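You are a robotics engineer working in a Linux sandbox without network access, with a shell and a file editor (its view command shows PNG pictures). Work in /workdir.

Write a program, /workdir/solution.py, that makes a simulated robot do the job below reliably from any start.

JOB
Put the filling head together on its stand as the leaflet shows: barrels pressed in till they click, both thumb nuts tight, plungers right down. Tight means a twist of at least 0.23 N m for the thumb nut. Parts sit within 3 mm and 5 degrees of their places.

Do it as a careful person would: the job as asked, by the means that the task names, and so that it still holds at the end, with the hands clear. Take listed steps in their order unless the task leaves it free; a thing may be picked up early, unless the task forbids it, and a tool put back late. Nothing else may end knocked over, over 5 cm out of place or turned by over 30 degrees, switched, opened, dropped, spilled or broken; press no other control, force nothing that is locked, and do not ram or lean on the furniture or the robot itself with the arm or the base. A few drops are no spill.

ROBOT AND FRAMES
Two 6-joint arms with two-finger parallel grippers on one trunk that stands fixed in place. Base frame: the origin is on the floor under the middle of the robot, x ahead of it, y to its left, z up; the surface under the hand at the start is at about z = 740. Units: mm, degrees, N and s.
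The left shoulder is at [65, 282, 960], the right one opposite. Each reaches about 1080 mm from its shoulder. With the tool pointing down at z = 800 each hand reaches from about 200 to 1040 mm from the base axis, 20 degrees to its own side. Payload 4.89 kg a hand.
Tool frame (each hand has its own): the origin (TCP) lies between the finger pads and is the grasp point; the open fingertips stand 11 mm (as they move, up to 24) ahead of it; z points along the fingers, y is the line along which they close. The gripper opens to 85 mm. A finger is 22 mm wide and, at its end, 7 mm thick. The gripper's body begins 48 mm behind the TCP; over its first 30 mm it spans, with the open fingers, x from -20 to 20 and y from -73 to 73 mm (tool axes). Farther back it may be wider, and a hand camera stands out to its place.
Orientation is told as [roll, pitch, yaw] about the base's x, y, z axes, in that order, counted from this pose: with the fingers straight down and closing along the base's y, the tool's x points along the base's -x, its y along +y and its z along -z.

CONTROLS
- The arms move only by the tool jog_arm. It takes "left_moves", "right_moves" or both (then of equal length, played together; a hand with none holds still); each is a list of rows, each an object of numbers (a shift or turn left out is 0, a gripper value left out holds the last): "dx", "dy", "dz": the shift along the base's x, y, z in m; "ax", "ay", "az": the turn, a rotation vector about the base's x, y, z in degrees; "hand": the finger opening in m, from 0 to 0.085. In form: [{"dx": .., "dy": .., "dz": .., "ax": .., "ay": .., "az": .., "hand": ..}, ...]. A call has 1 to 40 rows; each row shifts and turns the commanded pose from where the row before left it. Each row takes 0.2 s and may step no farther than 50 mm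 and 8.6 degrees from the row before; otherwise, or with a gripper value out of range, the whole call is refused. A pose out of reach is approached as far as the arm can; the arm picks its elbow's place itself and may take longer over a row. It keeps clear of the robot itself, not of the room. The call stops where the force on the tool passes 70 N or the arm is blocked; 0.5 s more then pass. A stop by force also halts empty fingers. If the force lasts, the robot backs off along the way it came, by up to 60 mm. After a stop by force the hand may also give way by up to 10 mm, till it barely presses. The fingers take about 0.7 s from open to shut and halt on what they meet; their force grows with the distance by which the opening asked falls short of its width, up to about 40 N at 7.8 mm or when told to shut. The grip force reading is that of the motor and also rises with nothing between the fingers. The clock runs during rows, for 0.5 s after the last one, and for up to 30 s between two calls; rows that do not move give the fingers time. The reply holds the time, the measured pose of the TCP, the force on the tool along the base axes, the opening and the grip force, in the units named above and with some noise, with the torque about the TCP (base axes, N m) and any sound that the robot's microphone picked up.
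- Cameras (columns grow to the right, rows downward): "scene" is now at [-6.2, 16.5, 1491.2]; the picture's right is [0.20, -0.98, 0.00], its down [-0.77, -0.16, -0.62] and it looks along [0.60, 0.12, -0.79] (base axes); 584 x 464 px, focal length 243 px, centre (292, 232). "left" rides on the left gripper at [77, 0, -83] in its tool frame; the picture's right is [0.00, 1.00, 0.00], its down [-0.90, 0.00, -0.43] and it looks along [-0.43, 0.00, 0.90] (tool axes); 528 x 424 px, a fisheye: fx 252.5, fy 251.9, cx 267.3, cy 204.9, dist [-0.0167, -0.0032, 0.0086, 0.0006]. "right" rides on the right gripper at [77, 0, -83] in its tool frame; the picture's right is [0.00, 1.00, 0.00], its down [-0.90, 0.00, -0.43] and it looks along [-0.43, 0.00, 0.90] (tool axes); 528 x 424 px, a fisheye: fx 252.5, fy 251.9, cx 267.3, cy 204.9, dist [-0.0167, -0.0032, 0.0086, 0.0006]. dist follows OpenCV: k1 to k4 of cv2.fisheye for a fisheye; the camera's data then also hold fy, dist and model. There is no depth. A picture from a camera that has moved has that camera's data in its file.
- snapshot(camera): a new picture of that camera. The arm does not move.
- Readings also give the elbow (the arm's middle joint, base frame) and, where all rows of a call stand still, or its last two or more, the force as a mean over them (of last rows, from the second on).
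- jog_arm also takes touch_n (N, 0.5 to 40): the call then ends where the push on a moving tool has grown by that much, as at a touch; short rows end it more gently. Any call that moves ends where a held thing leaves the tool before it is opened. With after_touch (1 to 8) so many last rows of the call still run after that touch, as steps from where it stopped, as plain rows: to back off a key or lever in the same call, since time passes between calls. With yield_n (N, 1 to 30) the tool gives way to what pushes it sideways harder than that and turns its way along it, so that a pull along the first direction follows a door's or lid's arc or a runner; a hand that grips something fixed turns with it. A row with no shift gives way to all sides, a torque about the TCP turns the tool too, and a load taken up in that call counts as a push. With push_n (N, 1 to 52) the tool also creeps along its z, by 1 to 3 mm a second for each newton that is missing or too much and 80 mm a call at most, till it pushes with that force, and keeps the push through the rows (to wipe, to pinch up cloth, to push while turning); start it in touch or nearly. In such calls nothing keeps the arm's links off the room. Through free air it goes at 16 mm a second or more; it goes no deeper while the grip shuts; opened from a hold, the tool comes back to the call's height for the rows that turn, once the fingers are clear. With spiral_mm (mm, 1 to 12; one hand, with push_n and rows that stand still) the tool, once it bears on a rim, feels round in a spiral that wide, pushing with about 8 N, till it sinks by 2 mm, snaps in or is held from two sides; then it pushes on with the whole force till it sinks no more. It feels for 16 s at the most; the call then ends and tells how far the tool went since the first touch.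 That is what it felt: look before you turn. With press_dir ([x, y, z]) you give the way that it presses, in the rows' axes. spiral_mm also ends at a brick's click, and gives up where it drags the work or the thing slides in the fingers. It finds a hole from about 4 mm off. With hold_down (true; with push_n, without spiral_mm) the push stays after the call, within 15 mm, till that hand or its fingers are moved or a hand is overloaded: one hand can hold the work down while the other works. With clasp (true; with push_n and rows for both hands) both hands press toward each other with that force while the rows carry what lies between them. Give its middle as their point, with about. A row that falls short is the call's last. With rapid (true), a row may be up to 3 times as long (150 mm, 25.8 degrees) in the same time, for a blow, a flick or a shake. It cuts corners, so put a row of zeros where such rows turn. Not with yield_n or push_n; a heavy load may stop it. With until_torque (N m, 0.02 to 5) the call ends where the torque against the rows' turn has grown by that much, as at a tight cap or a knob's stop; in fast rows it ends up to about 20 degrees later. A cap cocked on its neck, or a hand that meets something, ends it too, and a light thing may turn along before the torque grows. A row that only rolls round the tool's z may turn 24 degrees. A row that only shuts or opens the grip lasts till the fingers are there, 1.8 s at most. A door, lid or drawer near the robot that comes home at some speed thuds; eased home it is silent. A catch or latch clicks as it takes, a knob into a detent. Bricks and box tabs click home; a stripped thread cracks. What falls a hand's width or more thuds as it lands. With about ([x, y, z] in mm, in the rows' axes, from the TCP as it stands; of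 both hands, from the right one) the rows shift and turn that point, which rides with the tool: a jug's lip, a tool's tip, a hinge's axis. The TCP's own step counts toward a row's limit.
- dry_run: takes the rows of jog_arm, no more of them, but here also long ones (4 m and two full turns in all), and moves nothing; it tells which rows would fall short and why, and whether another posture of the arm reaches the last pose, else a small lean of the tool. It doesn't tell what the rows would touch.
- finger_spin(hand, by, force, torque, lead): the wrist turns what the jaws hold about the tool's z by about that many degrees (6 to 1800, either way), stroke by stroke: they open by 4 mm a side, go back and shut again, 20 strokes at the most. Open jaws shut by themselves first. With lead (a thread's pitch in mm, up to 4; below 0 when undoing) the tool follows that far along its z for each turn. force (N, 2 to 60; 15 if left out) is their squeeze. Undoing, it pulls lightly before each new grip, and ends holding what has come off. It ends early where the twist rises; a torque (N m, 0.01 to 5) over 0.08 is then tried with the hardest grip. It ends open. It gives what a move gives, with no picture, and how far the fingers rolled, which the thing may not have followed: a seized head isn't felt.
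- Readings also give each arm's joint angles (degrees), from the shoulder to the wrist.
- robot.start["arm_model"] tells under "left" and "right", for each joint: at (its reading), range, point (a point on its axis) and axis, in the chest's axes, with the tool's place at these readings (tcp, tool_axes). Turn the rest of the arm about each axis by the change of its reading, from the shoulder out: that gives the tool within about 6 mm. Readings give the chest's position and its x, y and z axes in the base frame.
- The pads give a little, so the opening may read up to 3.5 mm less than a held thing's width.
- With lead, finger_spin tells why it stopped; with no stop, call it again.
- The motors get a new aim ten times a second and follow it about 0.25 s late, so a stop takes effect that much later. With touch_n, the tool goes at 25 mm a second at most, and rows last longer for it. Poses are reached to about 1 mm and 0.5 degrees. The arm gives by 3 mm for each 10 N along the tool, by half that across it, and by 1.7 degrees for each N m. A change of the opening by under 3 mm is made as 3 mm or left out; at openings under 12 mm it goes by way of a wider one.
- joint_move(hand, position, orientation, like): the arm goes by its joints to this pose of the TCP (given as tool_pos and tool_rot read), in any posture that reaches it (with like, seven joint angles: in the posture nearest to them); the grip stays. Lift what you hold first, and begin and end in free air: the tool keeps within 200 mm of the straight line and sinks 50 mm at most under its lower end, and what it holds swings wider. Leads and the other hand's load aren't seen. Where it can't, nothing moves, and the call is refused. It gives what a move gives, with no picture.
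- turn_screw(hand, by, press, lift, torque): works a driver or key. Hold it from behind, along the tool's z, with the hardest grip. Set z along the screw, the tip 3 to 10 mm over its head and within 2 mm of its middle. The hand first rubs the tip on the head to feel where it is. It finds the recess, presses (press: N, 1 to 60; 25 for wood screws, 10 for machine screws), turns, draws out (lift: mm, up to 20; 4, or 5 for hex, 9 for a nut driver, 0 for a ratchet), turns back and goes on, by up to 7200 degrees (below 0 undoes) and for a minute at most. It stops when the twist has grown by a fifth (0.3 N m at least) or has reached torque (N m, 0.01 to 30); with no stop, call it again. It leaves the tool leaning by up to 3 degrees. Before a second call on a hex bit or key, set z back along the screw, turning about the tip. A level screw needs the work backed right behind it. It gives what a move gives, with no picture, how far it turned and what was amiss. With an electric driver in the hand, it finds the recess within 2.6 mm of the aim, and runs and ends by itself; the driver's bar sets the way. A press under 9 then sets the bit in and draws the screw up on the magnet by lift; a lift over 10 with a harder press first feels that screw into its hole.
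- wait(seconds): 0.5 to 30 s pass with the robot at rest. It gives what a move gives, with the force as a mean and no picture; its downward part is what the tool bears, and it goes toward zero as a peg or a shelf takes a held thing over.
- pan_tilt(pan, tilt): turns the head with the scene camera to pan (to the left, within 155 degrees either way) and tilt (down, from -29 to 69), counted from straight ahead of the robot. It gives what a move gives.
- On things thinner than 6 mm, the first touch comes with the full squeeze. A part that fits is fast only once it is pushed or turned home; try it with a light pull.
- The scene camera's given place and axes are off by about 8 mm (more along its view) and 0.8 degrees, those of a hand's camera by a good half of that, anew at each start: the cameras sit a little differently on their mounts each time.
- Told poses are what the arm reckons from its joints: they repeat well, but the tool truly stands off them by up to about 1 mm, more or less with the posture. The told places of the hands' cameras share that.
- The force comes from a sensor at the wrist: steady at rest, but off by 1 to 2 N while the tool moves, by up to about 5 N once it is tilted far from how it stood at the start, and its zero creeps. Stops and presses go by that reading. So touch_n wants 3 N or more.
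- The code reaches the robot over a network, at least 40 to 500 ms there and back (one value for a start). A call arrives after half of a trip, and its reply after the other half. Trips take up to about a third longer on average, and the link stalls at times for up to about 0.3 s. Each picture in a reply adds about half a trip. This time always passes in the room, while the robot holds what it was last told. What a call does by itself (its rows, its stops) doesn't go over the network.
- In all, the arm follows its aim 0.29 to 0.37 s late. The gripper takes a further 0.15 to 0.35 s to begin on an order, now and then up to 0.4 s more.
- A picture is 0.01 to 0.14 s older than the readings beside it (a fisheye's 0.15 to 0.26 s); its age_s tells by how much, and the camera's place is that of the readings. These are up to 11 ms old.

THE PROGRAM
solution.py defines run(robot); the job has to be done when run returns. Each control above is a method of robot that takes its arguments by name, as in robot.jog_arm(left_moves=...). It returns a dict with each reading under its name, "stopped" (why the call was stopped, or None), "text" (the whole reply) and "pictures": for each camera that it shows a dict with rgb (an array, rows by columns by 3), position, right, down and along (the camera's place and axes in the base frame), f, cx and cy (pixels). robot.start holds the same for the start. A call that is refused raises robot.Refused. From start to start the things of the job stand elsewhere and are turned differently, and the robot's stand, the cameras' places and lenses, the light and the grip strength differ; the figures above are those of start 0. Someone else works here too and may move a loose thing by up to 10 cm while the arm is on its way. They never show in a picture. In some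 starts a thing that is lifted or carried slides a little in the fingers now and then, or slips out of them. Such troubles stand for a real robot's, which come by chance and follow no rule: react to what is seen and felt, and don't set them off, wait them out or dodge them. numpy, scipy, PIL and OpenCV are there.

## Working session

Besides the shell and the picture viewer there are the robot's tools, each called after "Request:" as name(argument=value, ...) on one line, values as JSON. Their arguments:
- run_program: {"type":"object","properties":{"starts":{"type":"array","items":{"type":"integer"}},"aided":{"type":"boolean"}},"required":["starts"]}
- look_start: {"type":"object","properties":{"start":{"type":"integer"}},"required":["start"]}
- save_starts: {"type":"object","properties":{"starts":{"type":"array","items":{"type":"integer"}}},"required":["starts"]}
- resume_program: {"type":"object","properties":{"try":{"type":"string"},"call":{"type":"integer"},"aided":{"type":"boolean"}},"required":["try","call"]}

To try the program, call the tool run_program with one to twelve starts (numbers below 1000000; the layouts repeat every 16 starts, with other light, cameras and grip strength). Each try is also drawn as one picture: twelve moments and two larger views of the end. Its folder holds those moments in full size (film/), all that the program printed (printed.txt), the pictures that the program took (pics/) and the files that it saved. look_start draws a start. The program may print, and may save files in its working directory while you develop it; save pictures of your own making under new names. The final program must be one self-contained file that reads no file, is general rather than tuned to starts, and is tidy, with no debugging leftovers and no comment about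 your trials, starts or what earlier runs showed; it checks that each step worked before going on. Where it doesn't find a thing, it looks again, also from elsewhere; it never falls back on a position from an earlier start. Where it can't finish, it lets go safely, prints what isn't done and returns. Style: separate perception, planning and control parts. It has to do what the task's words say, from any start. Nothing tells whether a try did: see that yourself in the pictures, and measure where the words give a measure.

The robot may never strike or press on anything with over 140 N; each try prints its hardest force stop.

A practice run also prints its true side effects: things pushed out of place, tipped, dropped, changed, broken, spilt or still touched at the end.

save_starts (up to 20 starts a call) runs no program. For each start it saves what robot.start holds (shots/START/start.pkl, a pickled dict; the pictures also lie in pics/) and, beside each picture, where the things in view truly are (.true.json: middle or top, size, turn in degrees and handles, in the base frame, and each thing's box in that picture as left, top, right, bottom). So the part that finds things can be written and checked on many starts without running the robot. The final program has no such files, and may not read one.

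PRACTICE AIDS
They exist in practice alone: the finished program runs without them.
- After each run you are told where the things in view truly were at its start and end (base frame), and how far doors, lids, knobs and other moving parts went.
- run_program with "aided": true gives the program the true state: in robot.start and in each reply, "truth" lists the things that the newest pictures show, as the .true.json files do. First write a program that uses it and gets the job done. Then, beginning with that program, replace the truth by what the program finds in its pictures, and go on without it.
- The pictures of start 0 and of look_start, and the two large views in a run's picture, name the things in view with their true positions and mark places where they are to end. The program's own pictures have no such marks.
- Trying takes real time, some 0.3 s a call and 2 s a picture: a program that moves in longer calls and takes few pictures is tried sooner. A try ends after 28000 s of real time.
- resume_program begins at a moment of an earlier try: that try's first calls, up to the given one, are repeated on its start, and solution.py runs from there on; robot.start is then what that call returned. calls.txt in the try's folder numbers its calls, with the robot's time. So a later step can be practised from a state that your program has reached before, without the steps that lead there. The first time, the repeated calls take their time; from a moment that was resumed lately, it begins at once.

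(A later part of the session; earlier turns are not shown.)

Request:
run_program(starts=[3012,3013,3014,3015,3016,3017,3018,3019,3020,3021,3022,3023])

```text
start 3012: the program ran to its end; ended at 1137 s after 288 calls; force stops 0; side effects: none; picture: runs/024_start3012/film.png
truly, at the start (base frame, mm): filling nozzle middle [417.0, 245.0, 754.0], turned -8.0 degrees; dosing plunger middle [684.0, -206.0, 803.0], turned -90.0 degrees; filling nozzle middle [787.0, 72.0, 754.0], turned 85.0 degrees; dosing plunger middle [684.0, -250.0, 803.0], turned -90.0 degrees; filling nozzle middle [768.0, -161.0, 754.0], turned 68.0 degrees; dosing plunger middle [684.0, -294.0, 803.0], turned -90.0 degrees; guide plate middle [554.0, -35.0, 760.0], turned -90.0 degrees; dosing barrel middle [851.0, 177.0, 751.0], turned -45.0 degrees; dosing barrel middle [684.0, 180.0, 784.0], turned -90.0 degrees; dosing barrel middle [777.0, 126.0, 751.0], turned 78.0 degrees; thumb nut middle [611.0, -131.0, 748.0], turned 168.0 degrees; thumb nut middle [611.0, -245.0, 748.0], turned -116.0 degrees; battery cell middle [679.0, -448.0, 778.0], turned -90.0 degrees; cell cover middle [589.0, -470.0, 748.0], turned -90.0 degrees
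truly, at the end (base frame, mm): filling nozzle middle [674.0, -77.0, 801.0], turned 103.0 degrees; dosing plunger middle [674.0, 7.0, 875.0], turned 45.0 degrees; filling nozzle middle [674.0, -35.0, 801.0], turned 154.0 degrees; dosing plunger middle [674.0, -77.0, 875.0], turned -122.0 degrees; filling nozzle middle [674.0, 7.0, 801.0], turned -108.0 degrees; dosing plunger middle [674.0, -35.0, 875.0], turned 14.0 degrees; guide plate middle [674.0, -34.0, 884.0], turned -90.0 degrees; dosing barrel middle [674.0, -77.0, 858.0], turned -160.0 degrees; dosing barrel middle [674.0, -35.0, 858.0], turned 174.0 degrees; dosing barrel middle [674.0, 7.0, 858.0], turned -170.0 degrees; thumb nut middle [674.0, 59.0, 896.0], turned 122.0 degrees; thumb nut middle [674.0, -129.0, 896.0], turned -62.0 degrees; cell cover middle [589.0, -470.0, 748.0], turned -90.0 degrees
Nozzle 1 is set into the shelf.
Nozzle 2 is set into the shelf.
Nozzle 3 is set into the shelf.
Barrel 1 is pressed in till it clicked.
Barrel 2 is pressed in till it clicked.
Barrel 3 is pressed in till it clicked.
Guide plate 1 is pressed down to its stop.
The thumb nut isn't where it was; looking for it.
Mishap: the thumb nut slipped out of the right hand.
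Thumb nut 1 is tightened to 0.4 N m.
Thumb nut 2 is tightened to 0.4 N m.
Plunger 1 is pressed down to its stop.
Plunger 2 is pressed down to its stop.
Plunger 3 is pressed down to its stop.
The filling head is put together.

start 3013: the program ran to its end; ended at 1152 s after 270 calls; force stops 0; side effects: none; picture: runs/024_start3013/film.png
truly, at the start (base frame, mm): filling nozzle middle [768.0, 133.0, 750.0], turned 57.0 degrees; dosing plunger middle [684.0, -206.0, 803.0], turned -90.0 degrees; filling nozzle middle [449.0, 174.0, 754.0], turned -171.0 degrees; dosing plunger middle [684.0, -250.0, 803.0], turned -90.0 degrees; filling nozzle middle [746.0, 194.0, 754.0], turned 68.0 degrees; dosing plunger middle [684.0, -294.0, 803.0], turned -90.0 degrees; guide plate middle [554.0, -35.0, 760.0], turned -90.0 degrees; dosing barrel middle [894.0, 223.0, 751.0], turned -50.0 degrees; dosing barrel middle [650.0, 156.0, 751.0], turned -2.0 degrees; dosing barrel middle [753.0, 106.0, 751.0], turned 51.0 degrees; thumb nut middle [570.0, -187.0, 748.0], turned 164.0 degrees; thumb nut middle [425.0, -197.0, 748.0], turned 175.0 degrees; battery cell middle [679.0, -448.0, 778.0], turned -90.0 degrees; cell cover middle [589.0, -470.0, 748.0], turned -90.0 degrees; battery cell middle [679.0, -492.0, 778.0], turned -90.0 degrees; leaflet middle [909.0, -56.0, 873.0], turned -91.0 degrees
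truly, at the end (base frame, mm): filling nozzle middle [674.0, 7.0, 801.0], turned -11.0 degrees; dosing plunger middle [673.0, 7.0, 875.0], turned 31.0 degrees; filling nozzle middle [674.0, -35.0, 801.0], turned 170.0 degrees; dosing plunger middle [674.0, -77.0, 875.0], turned 45.0 degrees; filling nozzle middle [674.0, -77.0, 801.0], turned 57.0 degrees; dosing plunger middle [673.0, -35.0, 875.0], turned 15.0 degrees; guide plate middle [675.0, -35.0, 884.0], turned -90.0 degrees; dosing barrel middle [674.0, 7.0, 858.0], turned -150.0 degrees; dosing barrel middle [674.0, -77.0, 858.0], turned -154.0 degrees; dosing barrel middle [674.0, -35.0, 858.0], turned -35.0 degrees; thumb nut middle [674.0, 59.0, 896.0], turned -117.0 degrees; thumb nut middle [674.0, -129.0, 896.0], turned -144.0 degrees; cell cover middle [589.0, -470.0, 748.0], turned -90.0 degrees
Nozzle 1 is set into the shelf.
Nozzle 2 is set into the shelf.
Nozzle 3 is set into the shelf.
Barrel 1 is pressed in till it clicked.
The barrel isn't where it was; looking for it.
Barrel 2 is pressed in till it clicked.
Barrel 3 is pressed in till it clicked.
Guide plate 1 is pressed down to its stop.
Thumb nut 1 is tightened to 0.4 N m.
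Thumb nut 2 is tightened to 0.4 N m.
Plunger 1 is pressed down to its stop.
Plunger 2 is pressed down to its stop.
Plunger 3 is pressed down to its stop.
The filling head is put together.

start 3014: the program ran to its end; ended at 1263 s after 339 calls; force stops 0; side effects: none; picture: runs/024_start3014/film.png
truly, at the start (base frame, mm): filling nozzle middle [795.0, 256.0, 754.0], turned 119.0 degrees; dosing plunger middle [634.0, -106.0, 803.0], turned -90.0 degrees; filling nozzle middle [460.0, 264.0, 754.0], turned 71.0 degrees; dosing plunger middle [634.0, -150.0, 803.0], turned -90.0 degrees; filling nozzle middle [638.0, 389.0, 750.0], turned 109.0 degrees; dosing plunger middle [634.0, -194.0, 803.0], turned -90.0 degrees; guide plate middle [504.0, 65.0, 760.0], turned -90.0 degrees; dosing barrel middle [676.0, 339.0, 751.0], turned 4.0 degrees; dosing barrel middle [689.0, 240.0, 751.0], turned -2.0 degrees; dosing barrel middle [720.0, 205.0, 751.0], turned -17.0 degrees; thumb nut middle [499.0, -96.0, 748.0], turned 40.0 degrees; thumb nut middle [466.0, -176.0, 748.0], turned 23.0 degrees; battery cell middle [629.0, -348.0, 778.0], turned -90.0 degrees; battery cell middle [629.0, -392.0, 778.0], turned -90.0 degrees; cell cover middle [539.0, -370.0, 748.0], turned -90.0 degrees; leaflet middle [859.0, -17.0, 873.0], turned -90.0 degrees
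truly, at the end (base frame, mm): filling nozzle middle [624.0, 107.0, 801.0], turned -106.0 degrees; dosing plunger middle [624.0, 107.0, 875.0], turned 20.0 degrees; filling nozzle middle [624.0, 65.0, 801.0], turned 169.0 degrees; dosing plunger middle [624.0, 23.0, 875.0], turned 45.0 degrees; filling nozzle middle [624.0, 23.0, 801.0], turned 134.0 degrees; dosing plunger middle [623.0, 65.0, 875.0], turned -154.0 degrees; guide plate middle [624.0, 65.0, 884.0], turned -90.0 degrees; dosing barrel middle [624.0, 65.0, 858.0], turned -120.0 degrees; dosing barrel middle [624.0, 23.0, 858.0], turned -12.0 degrees; dosing barrel middle [624.0, 107.0, 858.0], turned -130.0 degrees; thumb nut middle [624.0, -29.0, 896.0], turned 119.0 degrees; thumb nut middle [624.0, 159.0, 896.0], turned -101.0 degrees; vaporiser body middle [569.0, -540.0, 778.0], turned -90.0 degrees; cell cover middle [539.0, -370.0, 748.0], turned -90.0 degrees; battery cell middle [629.0, -392.0, 778.0], turned -90.0 degrees; battery cell middle [629.0, -348.0, 778.0], turned -90.0 degrees
Nozzle 1 is set into the shelf.
Nozzle 2 is set into the shelf.
Nozzle 3 is set into the shelf.
Barrel 1 is pressed in till it clicked.
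The barrel met a rim; lifting it again.
Barrel 2 is pressed in till it clicked.
Barrel 3 is pressed in till it clicked.
Guide plate 1 is pressed down to its stop.
Mishap: the thumb nut slipped out of the right hand.
Thumb nut 1 is tightened to 0.4 N m.
Thumb nut 2 is tightened to 0.4 N m.
Plunger 1 is pressed down to its stop.
Plunger 2 is pressed down to its stop.
Mishap: the plunger slipped out of the right hand.
Mishap: the plunger slipped out of the right hand.
Plunger 3 is pressed down to its stop.
The filling head is put together.

start 3015: the program ran to its end; ended at 1033 s after 240 calls; force stops 0; side effects: none; picture: runs/024_start3015/film.png
truly, at the start (base frame, mm): filling nozzle middle [773.0, 106.0, 754.0], turned -28.0 degrees; dosing plunger middle [684.0, -206.0, 803.0], turned -90.0 degrees; filling nozzle middle [548.0, 207.0, 754.0], turned 16.0 degrees; dosing plunger middle [684.0, -250.0, 803.0], turned -90.0 degrees; filling nozzle middle [480.0, 147.0, 754.0], turned -107.0 degrees; dosing plunger middle [684.0, -294.0, 803.0], turned -90.0 degrees; guide plate middle [554.0, -35.0, 760.0], turned -90.0 degrees; dosing barrel middle [749.0, 265.0, 751.0], turned -139.0 degrees; dosing barrel middle [768.0, 178.0, 751.0], turned 23.0 degrees; dosing barrel middle [684.0, 136.0, 784.0], turned -90.0 degrees; thumb nut middle [571.0, -190.0, 748.0], turned 100.0 degrees; thumb nut middle [547.0, -334.0, 748.0], turned 21.0 degrees; battery cell middle [679.0, -448.0, 778.0], turned -90.0 degrees; battery cell middle [679.0, -492.0, 778.0], turned -90.0 degrees; cell cover middle [589.0, -470.0, 748.0], turned -90.0 degrees; vaporiser body middle [619.0, -640.0, 778.0], turned -90.0 degrees
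truly, at the end (base frame, mm): filling nozzle middle [674.0, 7.0, 801.0], turned -131.0 degrees; dosing plunger middle [674.0, 7.0, 875.0], turned -135.0 degrees; filling nozzle middle [674.0, -77.0, 801.0], turned 118.0 degrees; dosing plunger middle [674.0, -76.0, 875.0], turned 30.0 degrees; filling nozzle middle [674.0, -35.0, 801.0], turned 167.0 degrees; dosing plunger middle [673.0, -35.0, 875.0], turned 15.0 degrees; guide plate middle [674.0, -35.0, 884.0], turned -90.0 degrees; dosing barrel middle [674.0, -77.0, 858.0], turned -162.0 degrees; dosing barrel middle [674.0, 7.0, 858.0], turned 172.0 degrees; dosing barrel middle [674.0, -35.0, 858.0], turned 136.0 degrees; thumb nut middle [674.0, 59.0, 896.0], turned 177.0 degrees; thumb nut middle [674.0, -129.0, 896.0], turned 98.0 degrees; cell cover middle [589.0, -470.0, 748.0], turned -90.0 degrees
Nozzle 1 is set into the shelf.
Nozzle 2 is set into the shelf.
Nozzle 3 is set into the shelf.
Barrel 1 is pressed in till it clicked.
Barrel 2 is pressed in till it clicked.
Barrel 3 is pressed in till it clicked.
Guide plate 1 is pressed down to its stop.
Thumb nut 1 is tightened to 0.33 N m.
The thumb nut isn't where it was; looking for it.
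Thumb nut 2 is tightened to 0.4 N m.
Plunger 1 is pressed down to its stop.
Plunger 2 is pressed down to its stop.
Plunger 3 is pressed down to its stop.
The filling head is put together.

start 3016: the program ran to its end; ended at 990 s after 240 calls; force stops 0; side effects: none; picture: runs/024_start3016/film.png
truly, at the start (base frame, mm): filling nozzle middle [427.0, -25.0, 754.0], turned -127.0 degrees; dosing plunger middle [634.0, -206.0, 803.0], turned -90.0 degrees; filling nozzle middle [524.0, 305.0, 754.0], turned -143.0 degrees; dosing plunger middle [634.0, -250.0, 803.0], turned -90.0 degrees; filling nozzle middle [371.0, 131.0, 754.0], turned 176.0 degrees; dosing plunger middle [634.0, -294.0, 803.0], turned -90.0 degrees; guide plate middle [504.0, -35.0, 760.0], turned -90.0 degrees; dosing barrel middle [806.0, 261.0, 751.0], turned 20.0 degrees; dosing barrel middle [715.0, 154.0, 751.0], turned 146.0 degrees; dosing barrel middle [572.0, 168.0, 751.0], turned 3.0 degrees; thumb nut middle [435.0, -173.0, 748.0], turned -145.0 degrees; thumb nut middle [515.0, -240.0, 748.0], turned -134.0 degrees; battery cell middle [629.0, -448.0, 778.0], turned -90.0 degrees; battery cell middle [629.0, -492.0, 778.0], turned -90.0 degrees; cell cover middle [539.0, -470.0, 748.0], turned -90.0 degrees; vaporiser body middle [569.0, -640.0, 778.0], turned -90.0 degrees
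truly, at the end (base frame, mm): filling nozzle middle [624.0, 7.0, 801.0], turned -120.0 degrees; dosing plunger middle [624.0, 7.0, 875.0], turned 30.0 degrees; filling nozzle middle [624.0, -77.0, 801.0], turned 122.0 degrees; dosing plunger middle [624.0, -77.0, 875.0], turned -150.0 degrees; filling nozzle middle [624.0, -35.0, 801.0], turned 165.0 degrees; dosing plunger middle [623.0, -35.0, 875.0], turned 15.0 degrees; guide plate middle [624.0, -34.0, 884.0], turned -90.0 degrees; dosing barrel middle [624.0, -35.0, 858.0], turned 163.0 degrees; dosing barrel middle [624.0, -77.0, 858.0], turned 125.0 degrees; dosing barrel middle [624.0, 7.0, 858.0], turned 0.0 degrees; thumb nut middle [624.0, -129.0, 896.0], turned -66.0 degrees; thumb nut middle [624.0, 59.0, 896.0], turned -55.0 degrees; cell cover middle [539.0, -470.0, 748.0], turned -90.0 degrees; battery cell middle [629.0, -492.0, 778.0], turned -90.0 degrees; battery cell middle [629.0, -448.0, 778.0], turned -90.0 degrees; vaporiser body middle [569.0, -640.0, 778.0], turned -90.0 degrees
Nozzle 1 is set into the shelf.
Nozzle 2 is set into the shelf.
Nozzle 3 is set into the shelf.
Barrel 1 is pressed in till it clicked.
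Barrel 2 is pressed in till it clicked.
Barrel 3 is pressed in till it clicked.
The guide plate met a rim; lifting it again.
Guide plate 1 is pressed down to its stop.
Thumb nut 1 is tightened to 0.4 N m.
Thumb nut 2 is tightened to 0.33 N m.
Plunger 1 is pressed down to its stop.
Plunger 2 is pressed down to its stop.
Plunger 3 is pressed down to its stop.
The filling head is put together.

start 3017: the program ran to its end; ended at 1145 s after 292 calls; force stops 0; side effects: none; picture: runs/024_start3017/film.png
truly, at the start (base frame, mm): filling nozzle middle [888.0, 83.0, 754.0], turned -58.0 degrees; dosing plunger middle [684.0, -256.0, 803.0], turned -90.0 degrees; filling nozzle middle [546.0, 124.0, 754.0], turned -130.0 degrees; dosing plunger middle [684.0, -300.0, 803.0], turned -90.0 degrees; filling nozzle middle [480.0, -62.0, 754.0], turned 104.0 degrees; dosing plunger middle [684.0, -344.0, 803.0], turned -90.0 degrees; guide plate middle [554.0, -85.0, 760.0], turned -90.0 degrees; dosing barrel middle [869.0, 175.0, 751.0], turned -142.0 degrees; dosing barrel middle [678.0, 201.0, 755.0], turned -53.0 degrees; dosing barrel middle [661.0, 63.0, 755.0], turned 159.0 degrees; thumb nut middle [483.0, -126.0, 748.0], turned -171.0 degrees; thumb nut middle [605.0, -354.0, 748.0], turned 18.0 degrees; battery cell middle [679.0, -498.0, 778.0], turned -90.0 degrees; cell cover middle [589.0, -520.0, 748.0], turned -90.0 degrees
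truly, at the end (base frame, mm): filling nozzle middle [674.0, -127.0, 801.0], turned 119.0 degrees; dosing plunger middle [673.0, -43.0, 875.0], turned 30.0 degrees; filling nozzle middle [674.0, -43.0, 801.0], turned -101.0 degrees; dosing plunger middle [674.0, -128.0, 875.0], turned 45.0 degrees; filling nozzle middle [674.0, -85.0, 801.0], turned -161.0 degrees; dosing plunger middle [674.0, -85.0, 875.0], turned 15.0 degrees; guide plate middle [674.0, -85.0, 884.0], turned -90.0 degrees; dosing barrel middle [674.0, -127.0, 858.0], turned -178.0 degrees; dosing barrel middle [674.0, -85.0, 858.0], turned 180.0 degrees; dosing barrel middle [674.0, -43.0, 858.0], turned -179.0 degrees; thumb nut middle [674.0, 9.0, 896.0], turned -132.0 degrees; thumb nut middle [674.0, -179.0, 896.0], turned 58.0 degrees; cell cover middle [589.0, -520.0, 748.0], turned -90.0 degrees
Nozzle 1 is set into the shelf.
Nozzle 2 is set into the shelf.
Nozzle 3 is set into the shelf.
Barrel 1 is pressed in till it clicked.
Barrel 2 is pressed in till it clicked.
Barrel 3 is pressed in till it clicked.
Mishap: the guide plate slipped out of the right hand.
Guide plate 1 is pressed down to its stop.
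Mishap: the thumb nut slipped out of the right hand.
Thumb nut 1 is tightened to 0.33 N m.
Thumb nut 2 is tightened to 0.4 N m.
Plunger 1 is pressed down to its stop.
Plunger 2 is pressed down to its stop.
Plunger 3 is pressed down to its stop.
The filling head is put together.

start 3018: the program ran to its end; ended at 885 s after 218 calls; force stops 0; side effects: none; picture: runs/024_start3018/film.png
truly, at the start (base frame, mm): filling nozzle middle [526.0, 153.0, 754.0], turned 156.0 degrees; dosing plunger middle [734.0, -156.0, 803.0], turned -90.0 degrees; filling nozzle middle [674.0, 9.0, 754.0], turned 51.0 degrees; dosing plunger middle [734.0, -200.0, 803.0], turned -90.0 degrees; filling nozzle middle [596.0, 365.0, 754.0], turned 95.0 degrees; dosing plunger middle [734.0, -244.0, 803.0], turned -90.0 degrees; guide plate middle [604.0, 15.0, 760.0], turned -90.0 degrees; dosing barrel middle [842.0, 331.0, 751.0], turned -69.0 degrees; dosing barrel middle [829.0, 244.0, 751.0], turned -69.0 degrees; dosing barrel middle [802.0, 163.0, 751.0], turned 156.0 degrees; thumb nut middle [797.0, -145.0, 748.0], turned 108.0 degrees; thumb nut middle [545.0, -207.0, 748.0], turned -134.0 degrees; battery cell middle [729.0, -398.0, 778.0], turned -90.0 degrees; battery cell middle [729.0, -442.0, 778.0], turned -90.0 degrees; cell cover middle [639.0, -420.0, 748.0], turned -90.0 degrees; leaflet middle [957.0, -62.0, 873.0], turned -90.0 degrees
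truly, at the end (base frame, mm): filling nozzle middle [724.0, 15.0, 801.0], turned 160.0 degrees; dosing plunger middle [724.0, 57.0, 875.0], turned 46.0 degrees; filling nozzle middle [724.0, 57.0, 801.0], turned 154.0 degrees; dosing plunger middle [723.0, -27.0, 875.0], turned 45.0 degrees; filling nozzle middle [724.0, -27.0, 801.0], turned 147.0 degrees; dosing plunger middle [724.0, 15.0, 875.0], turned 15.0 degrees; guide plate middle [724.0, 15.0, 884.0], turned -90.0 degrees; dosing barrel middle [724.0, -27.0, 858.0], turned -165.0 degrees; dosing barrel middle [724.0, 57.0, 858.0], turned -177.0 degrees; dosing barrel middle [724.0, 15.0, 858.0], turned 171.0 degrees; thumb nut middle [724.0, 109.0, 896.0], turned -131.0 degrees; thumb nut middle [724.0, -79.0, 896.0], turned -60.0 degrees
Nozzle 1 is set into the shelf.
Nozzle 2 is set into the shelf.
Nozzle 3 is set into the shelf.
Barrel 1 is pressed in till it clicked.
Barrel 2 is pressed in till it clicked.
Barrel 3 is pressed in till it clicked.
Guide plate 1 is pressed down to its stop.
Thumb nut 1 is tightened to 0.4 N m.
Thumb nut 2 is tightened to 0.4 N m.
Plunger 1 is pressed down to its stop.
Plunger 2 is pressed down to its stop.
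Plunger 3 is pressed down to its stop.
The filling head is put together.

start 3019: the program ran to its end; ended at 1006 s after 249 calls; force stops 0; side effects: none; picture: runs/024_start3019/film.png
truly, at the start (base frame, mm): filling nozzle middle [786.0, 300.0, 754.0], turned 89.0 degrees; dosing plunger middle [684.0, -206.0, 803.0], turned -90.0 degrees; filling nozzle middle [473.0, 183.0, 754.0], turned 76.0 degrees; dosing plunger middle [684.0, -250.0, 803.0], turned -90.0 degrees; filling nozzle middle [630.0, -183.0, 750.0], turned -146.0 degrees; dosing plunger middle [684.0, -294.0, 803.0], turned -90.0 degrees; guide plate middle [554.0, -35.0, 760.0], turned -90.0 degrees; dosing barrel middle [632.0, 317.0, 751.0], turned -31.0 degrees; dosing barrel middle [768.0, 212.0, 751.0], turned -31.0 degrees; dosing barrel middle [730.0, 94.0, 753.0], turned 54.0 degrees; thumb nut middle [624.0, -224.0, 748.0], turned 163.0 degrees; thumb nut middle [513.0, -335.0, 748.0], turned 11.0 degrees; battery cell middle [679.0, -448.0, 778.0], turned -90.0 degrees
truly, at the end (base frame, mm): filling nozzle middle [674.0, -77.0, 801.0], turned 119.0 degrees; dosing plunger middle [674.0, 7.0, 875.0], turned 30.0 degrees; filling nozzle middle [674.0, -35.0, 801.0], turned 166.0 degrees; dosing plunger middle [674.0, -77.0, 875.0], turned 45.0 degrees; filling nozzle middle [674.0, 7.0, 801.0], turned 50.0 degrees; dosing plunger middle [674.0, -35.0, 875.0], turned 15.0 degrees; guide plate middle [674.0, -35.0, 884.0], turned -90.0 degrees; dosing barrel middle [674.0, -35.0, 858.0], turned 162.0 degrees; dosing barrel middle [674.0, -77.0, 858.0], turned 128.0 degrees; dosing barrel middle [674.0, 7.0, 858.0], turned 165.0 degrees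; thumb nut middle [674.0, 59.0, 896.0], turned 134.0 degrees; thumb nut middle [674.0, -129.0, 896.0], turned 87.0 degrees; cell cover middle [589.0, -470.0, 748.0], turned -90.0 degrees
Nozzle 1 is set into the shelf.
Nozzle 2 is set into the shelf.
Nozzle 3 is set into the shelf.
Barrel 1 is pressed in till it clicked.
The barrel isn't where it was; looking for it.
Barrel 2 is pressed in till it clicked.
Barrel 3 is pressed in till it clicked.
Guide plate 1 is pressed down to its stop.
Thumb nut 1 is tightened to 0.4 N m.
Thumb nut 2 is tightened to 0.4 N m.
Plunger 1 is pressed down to its stop.
Plunger 2 is pressed down to its stop.
Plunger 3 is pressed down to its stop.
The filling head is put together.

start 3020: the program ran to its end; ended at 1078 s after 269 calls; force stops 0; side effects: none; picture: runs/024_start3020/film.png
truly, at the start (base frame, mm): filling nozzle middle [762.0, 184.0, 754.0], turned 161.0 degrees; dosing plunger middle [684.0, -106.0, 803.0], turned -90.0 degrees; filling nozzle middle [720.0, 404.0, 754.0], turned -8.0 degrees; dosing plunger middle [684.0, -150.0, 803.0], turned -90.0 degrees; filling nozzle middle [558.0, 251.0, 754.0], turned -75.0 degrees; dosing plunger middle [684.0, -194.0, 803.0], turned -90.0 degrees; guide plate middle [554.0, 65.0, 760.0], turned -90.0 degrees; dosing barrel middle [592.0, 406.0, 751.0], turned 61.0 degrees; dosing barrel middle [776.0, 283.0, 751.0], turned -54.0 degrees; dosing barrel middle [658.0, 195.0, 751.0], turned 81.0 degrees; thumb nut middle [450.0, -6.0, 748.0], turned -4.0 degrees; thumb nut middle [582.0, -221.0, 748.0], turned -56.0 degrees; battery cell middle [679.0, -348.0, 778.0], turned -90.0 degrees; cell cover middle [589.0, -370.0, 748.0], turned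 -90.0 degrees; battery cell middle [679.0, -392.0, 778.0], turned -90.0 degrees
truly, at the end (base frame, mm): filling nozzle middle [674.0, 23.0, 801.0], turned 132.0 degrees; dosing plunger middle [674.0, 106.0, 875.0], turned 45.0 degrees; filling nozzle middle [674.0, 65.0, 801.0], turned 163.0 degrees; dosing plunger middle [674.0, 22.0, 875.0], turned 46.0 degrees; filling nozzle middle [674.0, 107.0, 801.0], turned -108.0 degrees; dosing plunger middle [673.0, 65.0, 875.0], turned 15.0 degrees; guide plate middle [674.0, 65.0, 884.0], turned -90.0 degrees; dosing barrel middle [674.0, 65.0, 858.0], turned 152.0 degrees; dosing barrel middle [674.0, 23.0, 858.0], turned -169.0 degrees; dosing barrel middle [674.0, 107.0, 858.0], turned 179.0 degrees; thumb nut middle [674.0, 159.0, 896.0], turned 79.0 degrees; thumb nut middle [674.0, -29.0, 896.0], turned 24.0 degrees; vaporiser body middle [619.0, -540.0, 778.0], turned -90.0 degrees; cell cover middle [589.0, -370.0, 748.0], turned -90.0 degrees
Nozzle 1 is set into the shelf.
Nozzle 2 is set into the shelf.
Nozzle 3 is set into the shelf.
Barrel 1 is pressed in till it clicked.
Barrel 2 is pressed in till it clicked.
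Barrel 3 is pressed in till it clicked.
Guide plate 1 is pressed down to its stop.
Thumb nut 1 is tightened to 0.33 N m.
Thumb nut 2 is tightened to 0.4 N m.
Plunger 1 is pressed down to its stop.
Plunger 2 is pressed down to its stop.
Plunger 3 is pressed down to its stop.
The filling head is put together.

start 3021: the program ran to its end; ended at 998 s after 249 calls; force stops 0; side effects: none; picture: runs/024_start3021/film.png
truly, at the start (base frame, mm): filling nozzle middle [760.0, 294.0, 754.0], turned 133.0 degrees; dosing plunger middle [734.0, -256.0, 803.0], turned -90.0 degrees; filling nozzle middle [823.0, -124.0, 754.0], turned 166.0 degrees; dosing plunger middle [734.0, -300.0, 803.0], turned -90.0 degrees; filling nozzle middle [495.0, 135.0, 754.0], turned -51.0 degrees; dosing plunger middle [734.0, -344.0, 803.0], turned -90.0 degrees; guide plate middle [604.0, -85.0, 760.0], turned -90.0 degrees; dosing barrel middle [794.0, 244.0, 751.0], turned -121.0 degrees; dosing barrel middle [806.0, 138.0, 751.0], turned -117.0 degrees; dosing barrel middle [741.0, 67.0, 755.0], turned 109.0 degrees; thumb nut middle [557.0, -245.0, 748.0], turned 44.0 degrees; thumb nut middle [612.0, -285.0, 748.0], turned -127.0 degrees
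truly, at the end (base frame, mm): filling nozzle middle [724.0, -43.0, 801.0], turned -101.0 degrees; dosing plunger middle [724.0, -43.0, 875.0], turned 31.0 degrees; filling nozzle middle [724.0, -127.0, 801.0], turned 134.0 degrees; dosing plunger middle [724.0, -127.0, 875.0], turned 30.0 degrees; filling nozzle middle [724.0, -85.0, 801.0], turned 162.0 degrees; dosing plunger middle [724.0, -85.0, 875.0], turned 15.0 degrees; guide plate middle [725.0, -85.0, 884.0], turned -90.0 degrees; dosing barrel middle [724.0, -85.0, 858.0], turned 31.0 degrees; dosing barrel middle [724.0, -127.0, 858.0], turned -155.0 degrees; dosing barrel middle [724.0, -43.0, 858.0], turned 164.0 degrees; thumb nut middle [724.0, -179.0, 896.0], turned 110.0 degrees; thumb nut middle [724.0, 9.0, 896.0], turned -48.0 degrees
Nozzle 1 is set into the shelf.
Nozzle 2 is set into the shelf.
Nozzle 3 is set into the shelf.
Barrel 1 is pressed in till it clicked.
Barrel 2 is pressed in till it clicked.
Barrel 3 is pressed in till it clicked.
Guide plate 1 is pressed down to its stop.
Thumb nut 1 is tightened to 0.4 N m.
Thumb nut 2 is tightened to 0.4 N m.
Plunger 1 is pressed down to its stop.
Plunger 2 is pressed down to its stop.
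Plunger 3 is pressed down to its stop.
The filling head is put together.

start 3022: the program ran to its end; ended at 1078 s after 278 calls; force stops 0; side effects: none; picture: runs/024_start3022/film.png
truly, at the start (base frame, mm): filling nozzle middle [828.0, 11.0, 754.0], turned -152.0 degrees; dosing plunger middle [734.0, -256.0, 803.0], turned -90.0 degrees; filling nozzle middle [439.0, 49.0, 754.0], turned 129.0 degrees; dosing plunger middle [734.0, -300.0, 803.0], turned -90.0 degrees; filling nozzle middle [774.0, 284.0, 754.0], turned -33.0 degrees; dosing plunger middle [734.0, -344.0, 803.0], turned -90.0 degrees; guide plate middle [604.0, -85.0, 760.0], turned -90.0 degrees; dosing barrel middle [639.0, 259.0, 751.0], turned 135.0 degrees; dosing barrel middle [818.0, 93.0, 751.0], turned 159.0 degrees; dosing barrel middle [691.0, 84.0, 751.0], turned -22.0 degrees; thumb nut middle [656.0, -283.0, 748.0], turned 109.0 degrees; thumb nut middle [667.0, -371.0, 748.0], turned 6.0 degrees; battery cell middle [729.0, -498.0, 778.0], turned -90.0 degrees; cell cover middle [639.0, -520.0, 748.0], turned -90.0 degrees; battery cell middle [729.0, -542.0, 778.0], turned -90.0 degrees
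truly, at the end (base frame, mm): filling nozzle middle [724.0, -43.0, 801.0], turned -130.0 degrees; dosing plunger middle [724.0, -43.0, 875.0], turned 45.0 degrees; filling nozzle middle [724.0, -85.0, 801.0], turned 157.0 degrees; dosing plunger middle [725.0, -127.0, 875.0], turned 45.0 degrees; filling nozzle middle [724.0, -127.0, 801.0], turned 131.0 degrees; dosing plunger middle [724.0, -84.0, 875.0], turned 15.0 degrees; guide plate middle [724.0, -84.0, 884.0], turned -90.0 degrees; dosing barrel middle [724.0, -85.0, 858.0], turned -25.0 degrees; dosing barrel middle [724.0, -127.0, 858.0], turned -168.0 degrees; dosing barrel middle [724.0, -43.0, 858.0], turned 172.0 degrees; thumb nut middle [724.0, 9.0, 896.0], turned 139.0 degrees; thumb nut middle [724.0, -179.0, 896.0], turned 21.0 degrees
Nozzle 1 is set into the shelf.
Nozzle 2 is set into the shelf.
Nozzle 3 is set into the shelf.
Mishap: the barrel slipped out of the left hand.
Barrel 1 is pressed in till it clicked.
Barrel 2 is pressed in till it clicked.
Barrel 3 is pressed in till it clicked.
Guide plate 1 is pressed down to its stop.
Thumb nut 1 is tightened to 0.4 N m.
Thumb nut 2 is tightened to 0.4 N m.
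Plunger 1 is pressed down to its stop.
Plunger 2 is pressed down to its stop.
Plunger 3 is pressed down to its stop.
The filling head is put together.

start 3023: the program ran to its end; ended at 1059 s after 255 calls; force stops 0; side effects: none; picture: runs/024_start3023/film.png
truly, at the start (base frame, mm): filling nozzle middle [728.0, 99.0, 754.0], turned -44.0 degrees; dosing plunger middle [634.0, -156.0, 803.0], turned -90.0 degrees; filling nozzle middle [709.0, -6.0, 754.0], turned -69.0 degrees; dosing plunger middle [634.0, -200.0, 803.0], turned -90.0 degrees; filling nozzle middle [436.0, 135.0, 754.0], turned -62.0 degrees; dosing plunger middle [634.0, -244.0, 803.0], turned -90.0 degrees; guide plate middle [504.0, 15.0, 760.0], turned -90.0 degrees; dosing barrel middle [776.0, 324.0, 751.0], turned 82.0 degrees; dosing barrel middle [714.0, 253.0, 751.0], turned -170.0 degrees; dosing barrel middle [700.0, 181.0, 751.0], turned 129.0 degrees; thumb nut middle [486.0, -141.0, 748.0], turned -32.0 degrees; thumb nut middle [727.0, -251.0, 748.0], turned 175.0 degrees; battery cell middle [629.0, -398.0, 778.0], turned -90.0 degrees; battery cell middle [629.0, -442.0, 778.0], turned -90.0 degrees; cell cover middle [539.0, -420.0, 748.0], turned -90.0 degrees
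truly, at the end (base frame, mm): filling nozzle middle [624.0, -27.0, 801.0], turned 106.0 degrees; dosing plunger middle [624.0, 56.0, 875.0], turned -151.0 degrees; filling nozzle middle [624.0, 57.0, 801.0], turned -107.0 degrees; dosing plunger middle [624.0, -27.0, 875.0], turned -135.0 degrees; filling nozzle middle [624.0, 15.0, 801.0], turned -165.0 degrees; dosing plunger middle [624.0, 15.0, 875.0], turned 15.0 degrees; guide plate middle [624.0, 15.0, 884.0], turned -90.0 degrees; dosing barrel middle [624.0, 15.0, 858.0], turned -179.0 degrees; dosing barrel middle [624.0, -27.0, 858.0], turned -167.0 degrees; dosing barrel middle [624.0, 57.0, 858.0], turned 167.0 degrees; thumb nut middle [624.0, -79.0, 896.0], turned 27.0 degrees; thumb nut middle [624.0, 109.0, 896.0], turned -102.0 degrees; cell cover middle [539.0, -420.0, 748.0], turned -90.0 degrees; vaporiser body middle [569.0, -590.0, 778.0], turned -90.0 degrees; battery cell middle [629.0, -442.0, 778.0], turned -90.0 degrees; battery cell middle [629.0, -398.0, 778.0], turned -90.0 degrees
Nozzle 1 is set into the shelf.
Nozzle 2 is set into the shelf.
Nozzle 3 is set into the shelf.
Barrel 1 is pressed in till it clicked.
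Barrel 2 is pressed in till it clicked.
Barrel 3 is pressed in till it clicked.
Guide plate 1 is pressed down to its stop.
Thumb nut 1 is tightened to 0.4 N m.
Thumb nut 2 is tightened to 0.4 N m.
Plunger 1 is pressed down to its stop.
Plunger 2 is pressed down to its stop.
Plunger 3 is pressed down to its stop.
The filling head is put together.
```

```bash
cd /workdir; cmp solution.py runs/024_start3014/solution.py && cmp solution.py tmp/final_v3.py && echo "solution.py is the file that was tried"; grep -nE "open\(|pickle|truth|\.json|imwrite|import " solution.py; cat runs/023_*/printed.txt runs/024_*/printed.txt | grep -vE "^(Nozzle|Barrel|Plunger|Guide)" | sed 's/nut [12]/nut/' | sort | uniq -c
python3 - <<'EOF'
import glob,cv2,numpy as np
ims=[]
for s in (3012,3014,3017,3022):
    f=sorted(glob.glob(f'/workdir/runs/024_start{s}/pics/*_left.png')+glob.glob(f'/workdir/runs/024_start{s}/pics/*_right.png'))[-1]
    im=cv2.resize(cv2.imread(f),None,fx=1.3,fy=1.3,interpolation=cv2.INTER_CUBIC); cv2.putText(im,str(s),(5,22),0,0.8,(0,255,255),2); ims.append(im)
cv2.imwrite('/workdir/tmp/ends024.png',np.vstack([np.hstack(ims[:2]),np.hstack(ims[2:])]))
EOF
```

```text
solution.py is the file that was tried
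6:import heapq
7:from collections import namedtuple
8:from contextlib import contextmanager
9:from copy import copy
10:from functools import cached_property, lru_cache
11:from itertools import chain, islice, product
13:import cv2
14:import numpy as np
15:from scipy.ndimage import gaussian_filter, map_coordinates
16:from scipy.spatial.transform import Rotation
      1 Mishap: the barrel slipped out of the left hand.
      1 Mishap: the guide plate slipped out of the right hand.
      2 Mishap: the plunger slipped out of the right hand.
      3 Mishap: the thumb nut slipped out of the right hand.
      3 The barrel isn't where it was; looking for it.
      1 The barrel met a rim; lifting it again.
     15 The filling head is put together.
      1 The guide plate met a rim; lifting it again.
      2 The thumb nut isn't where it was; looking for it.
      8 Thumb nut is tightened to 0.33 N m.
     22 Thumb nut is tightened to 0.4 N m.
```

View /workdir/tmp/ends024.png

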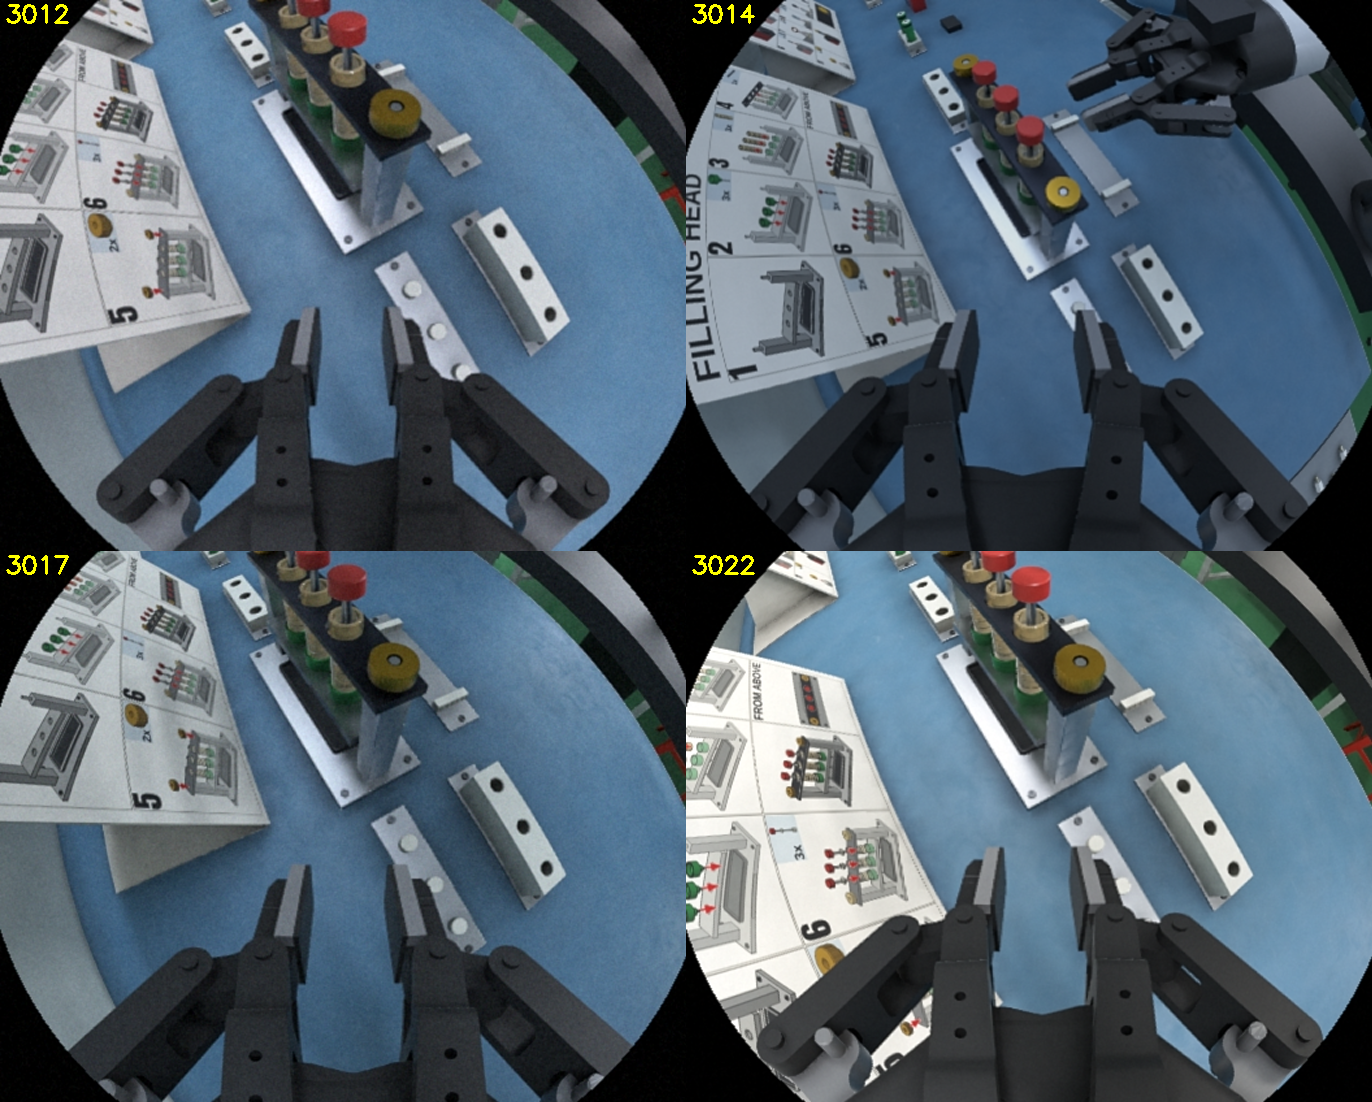

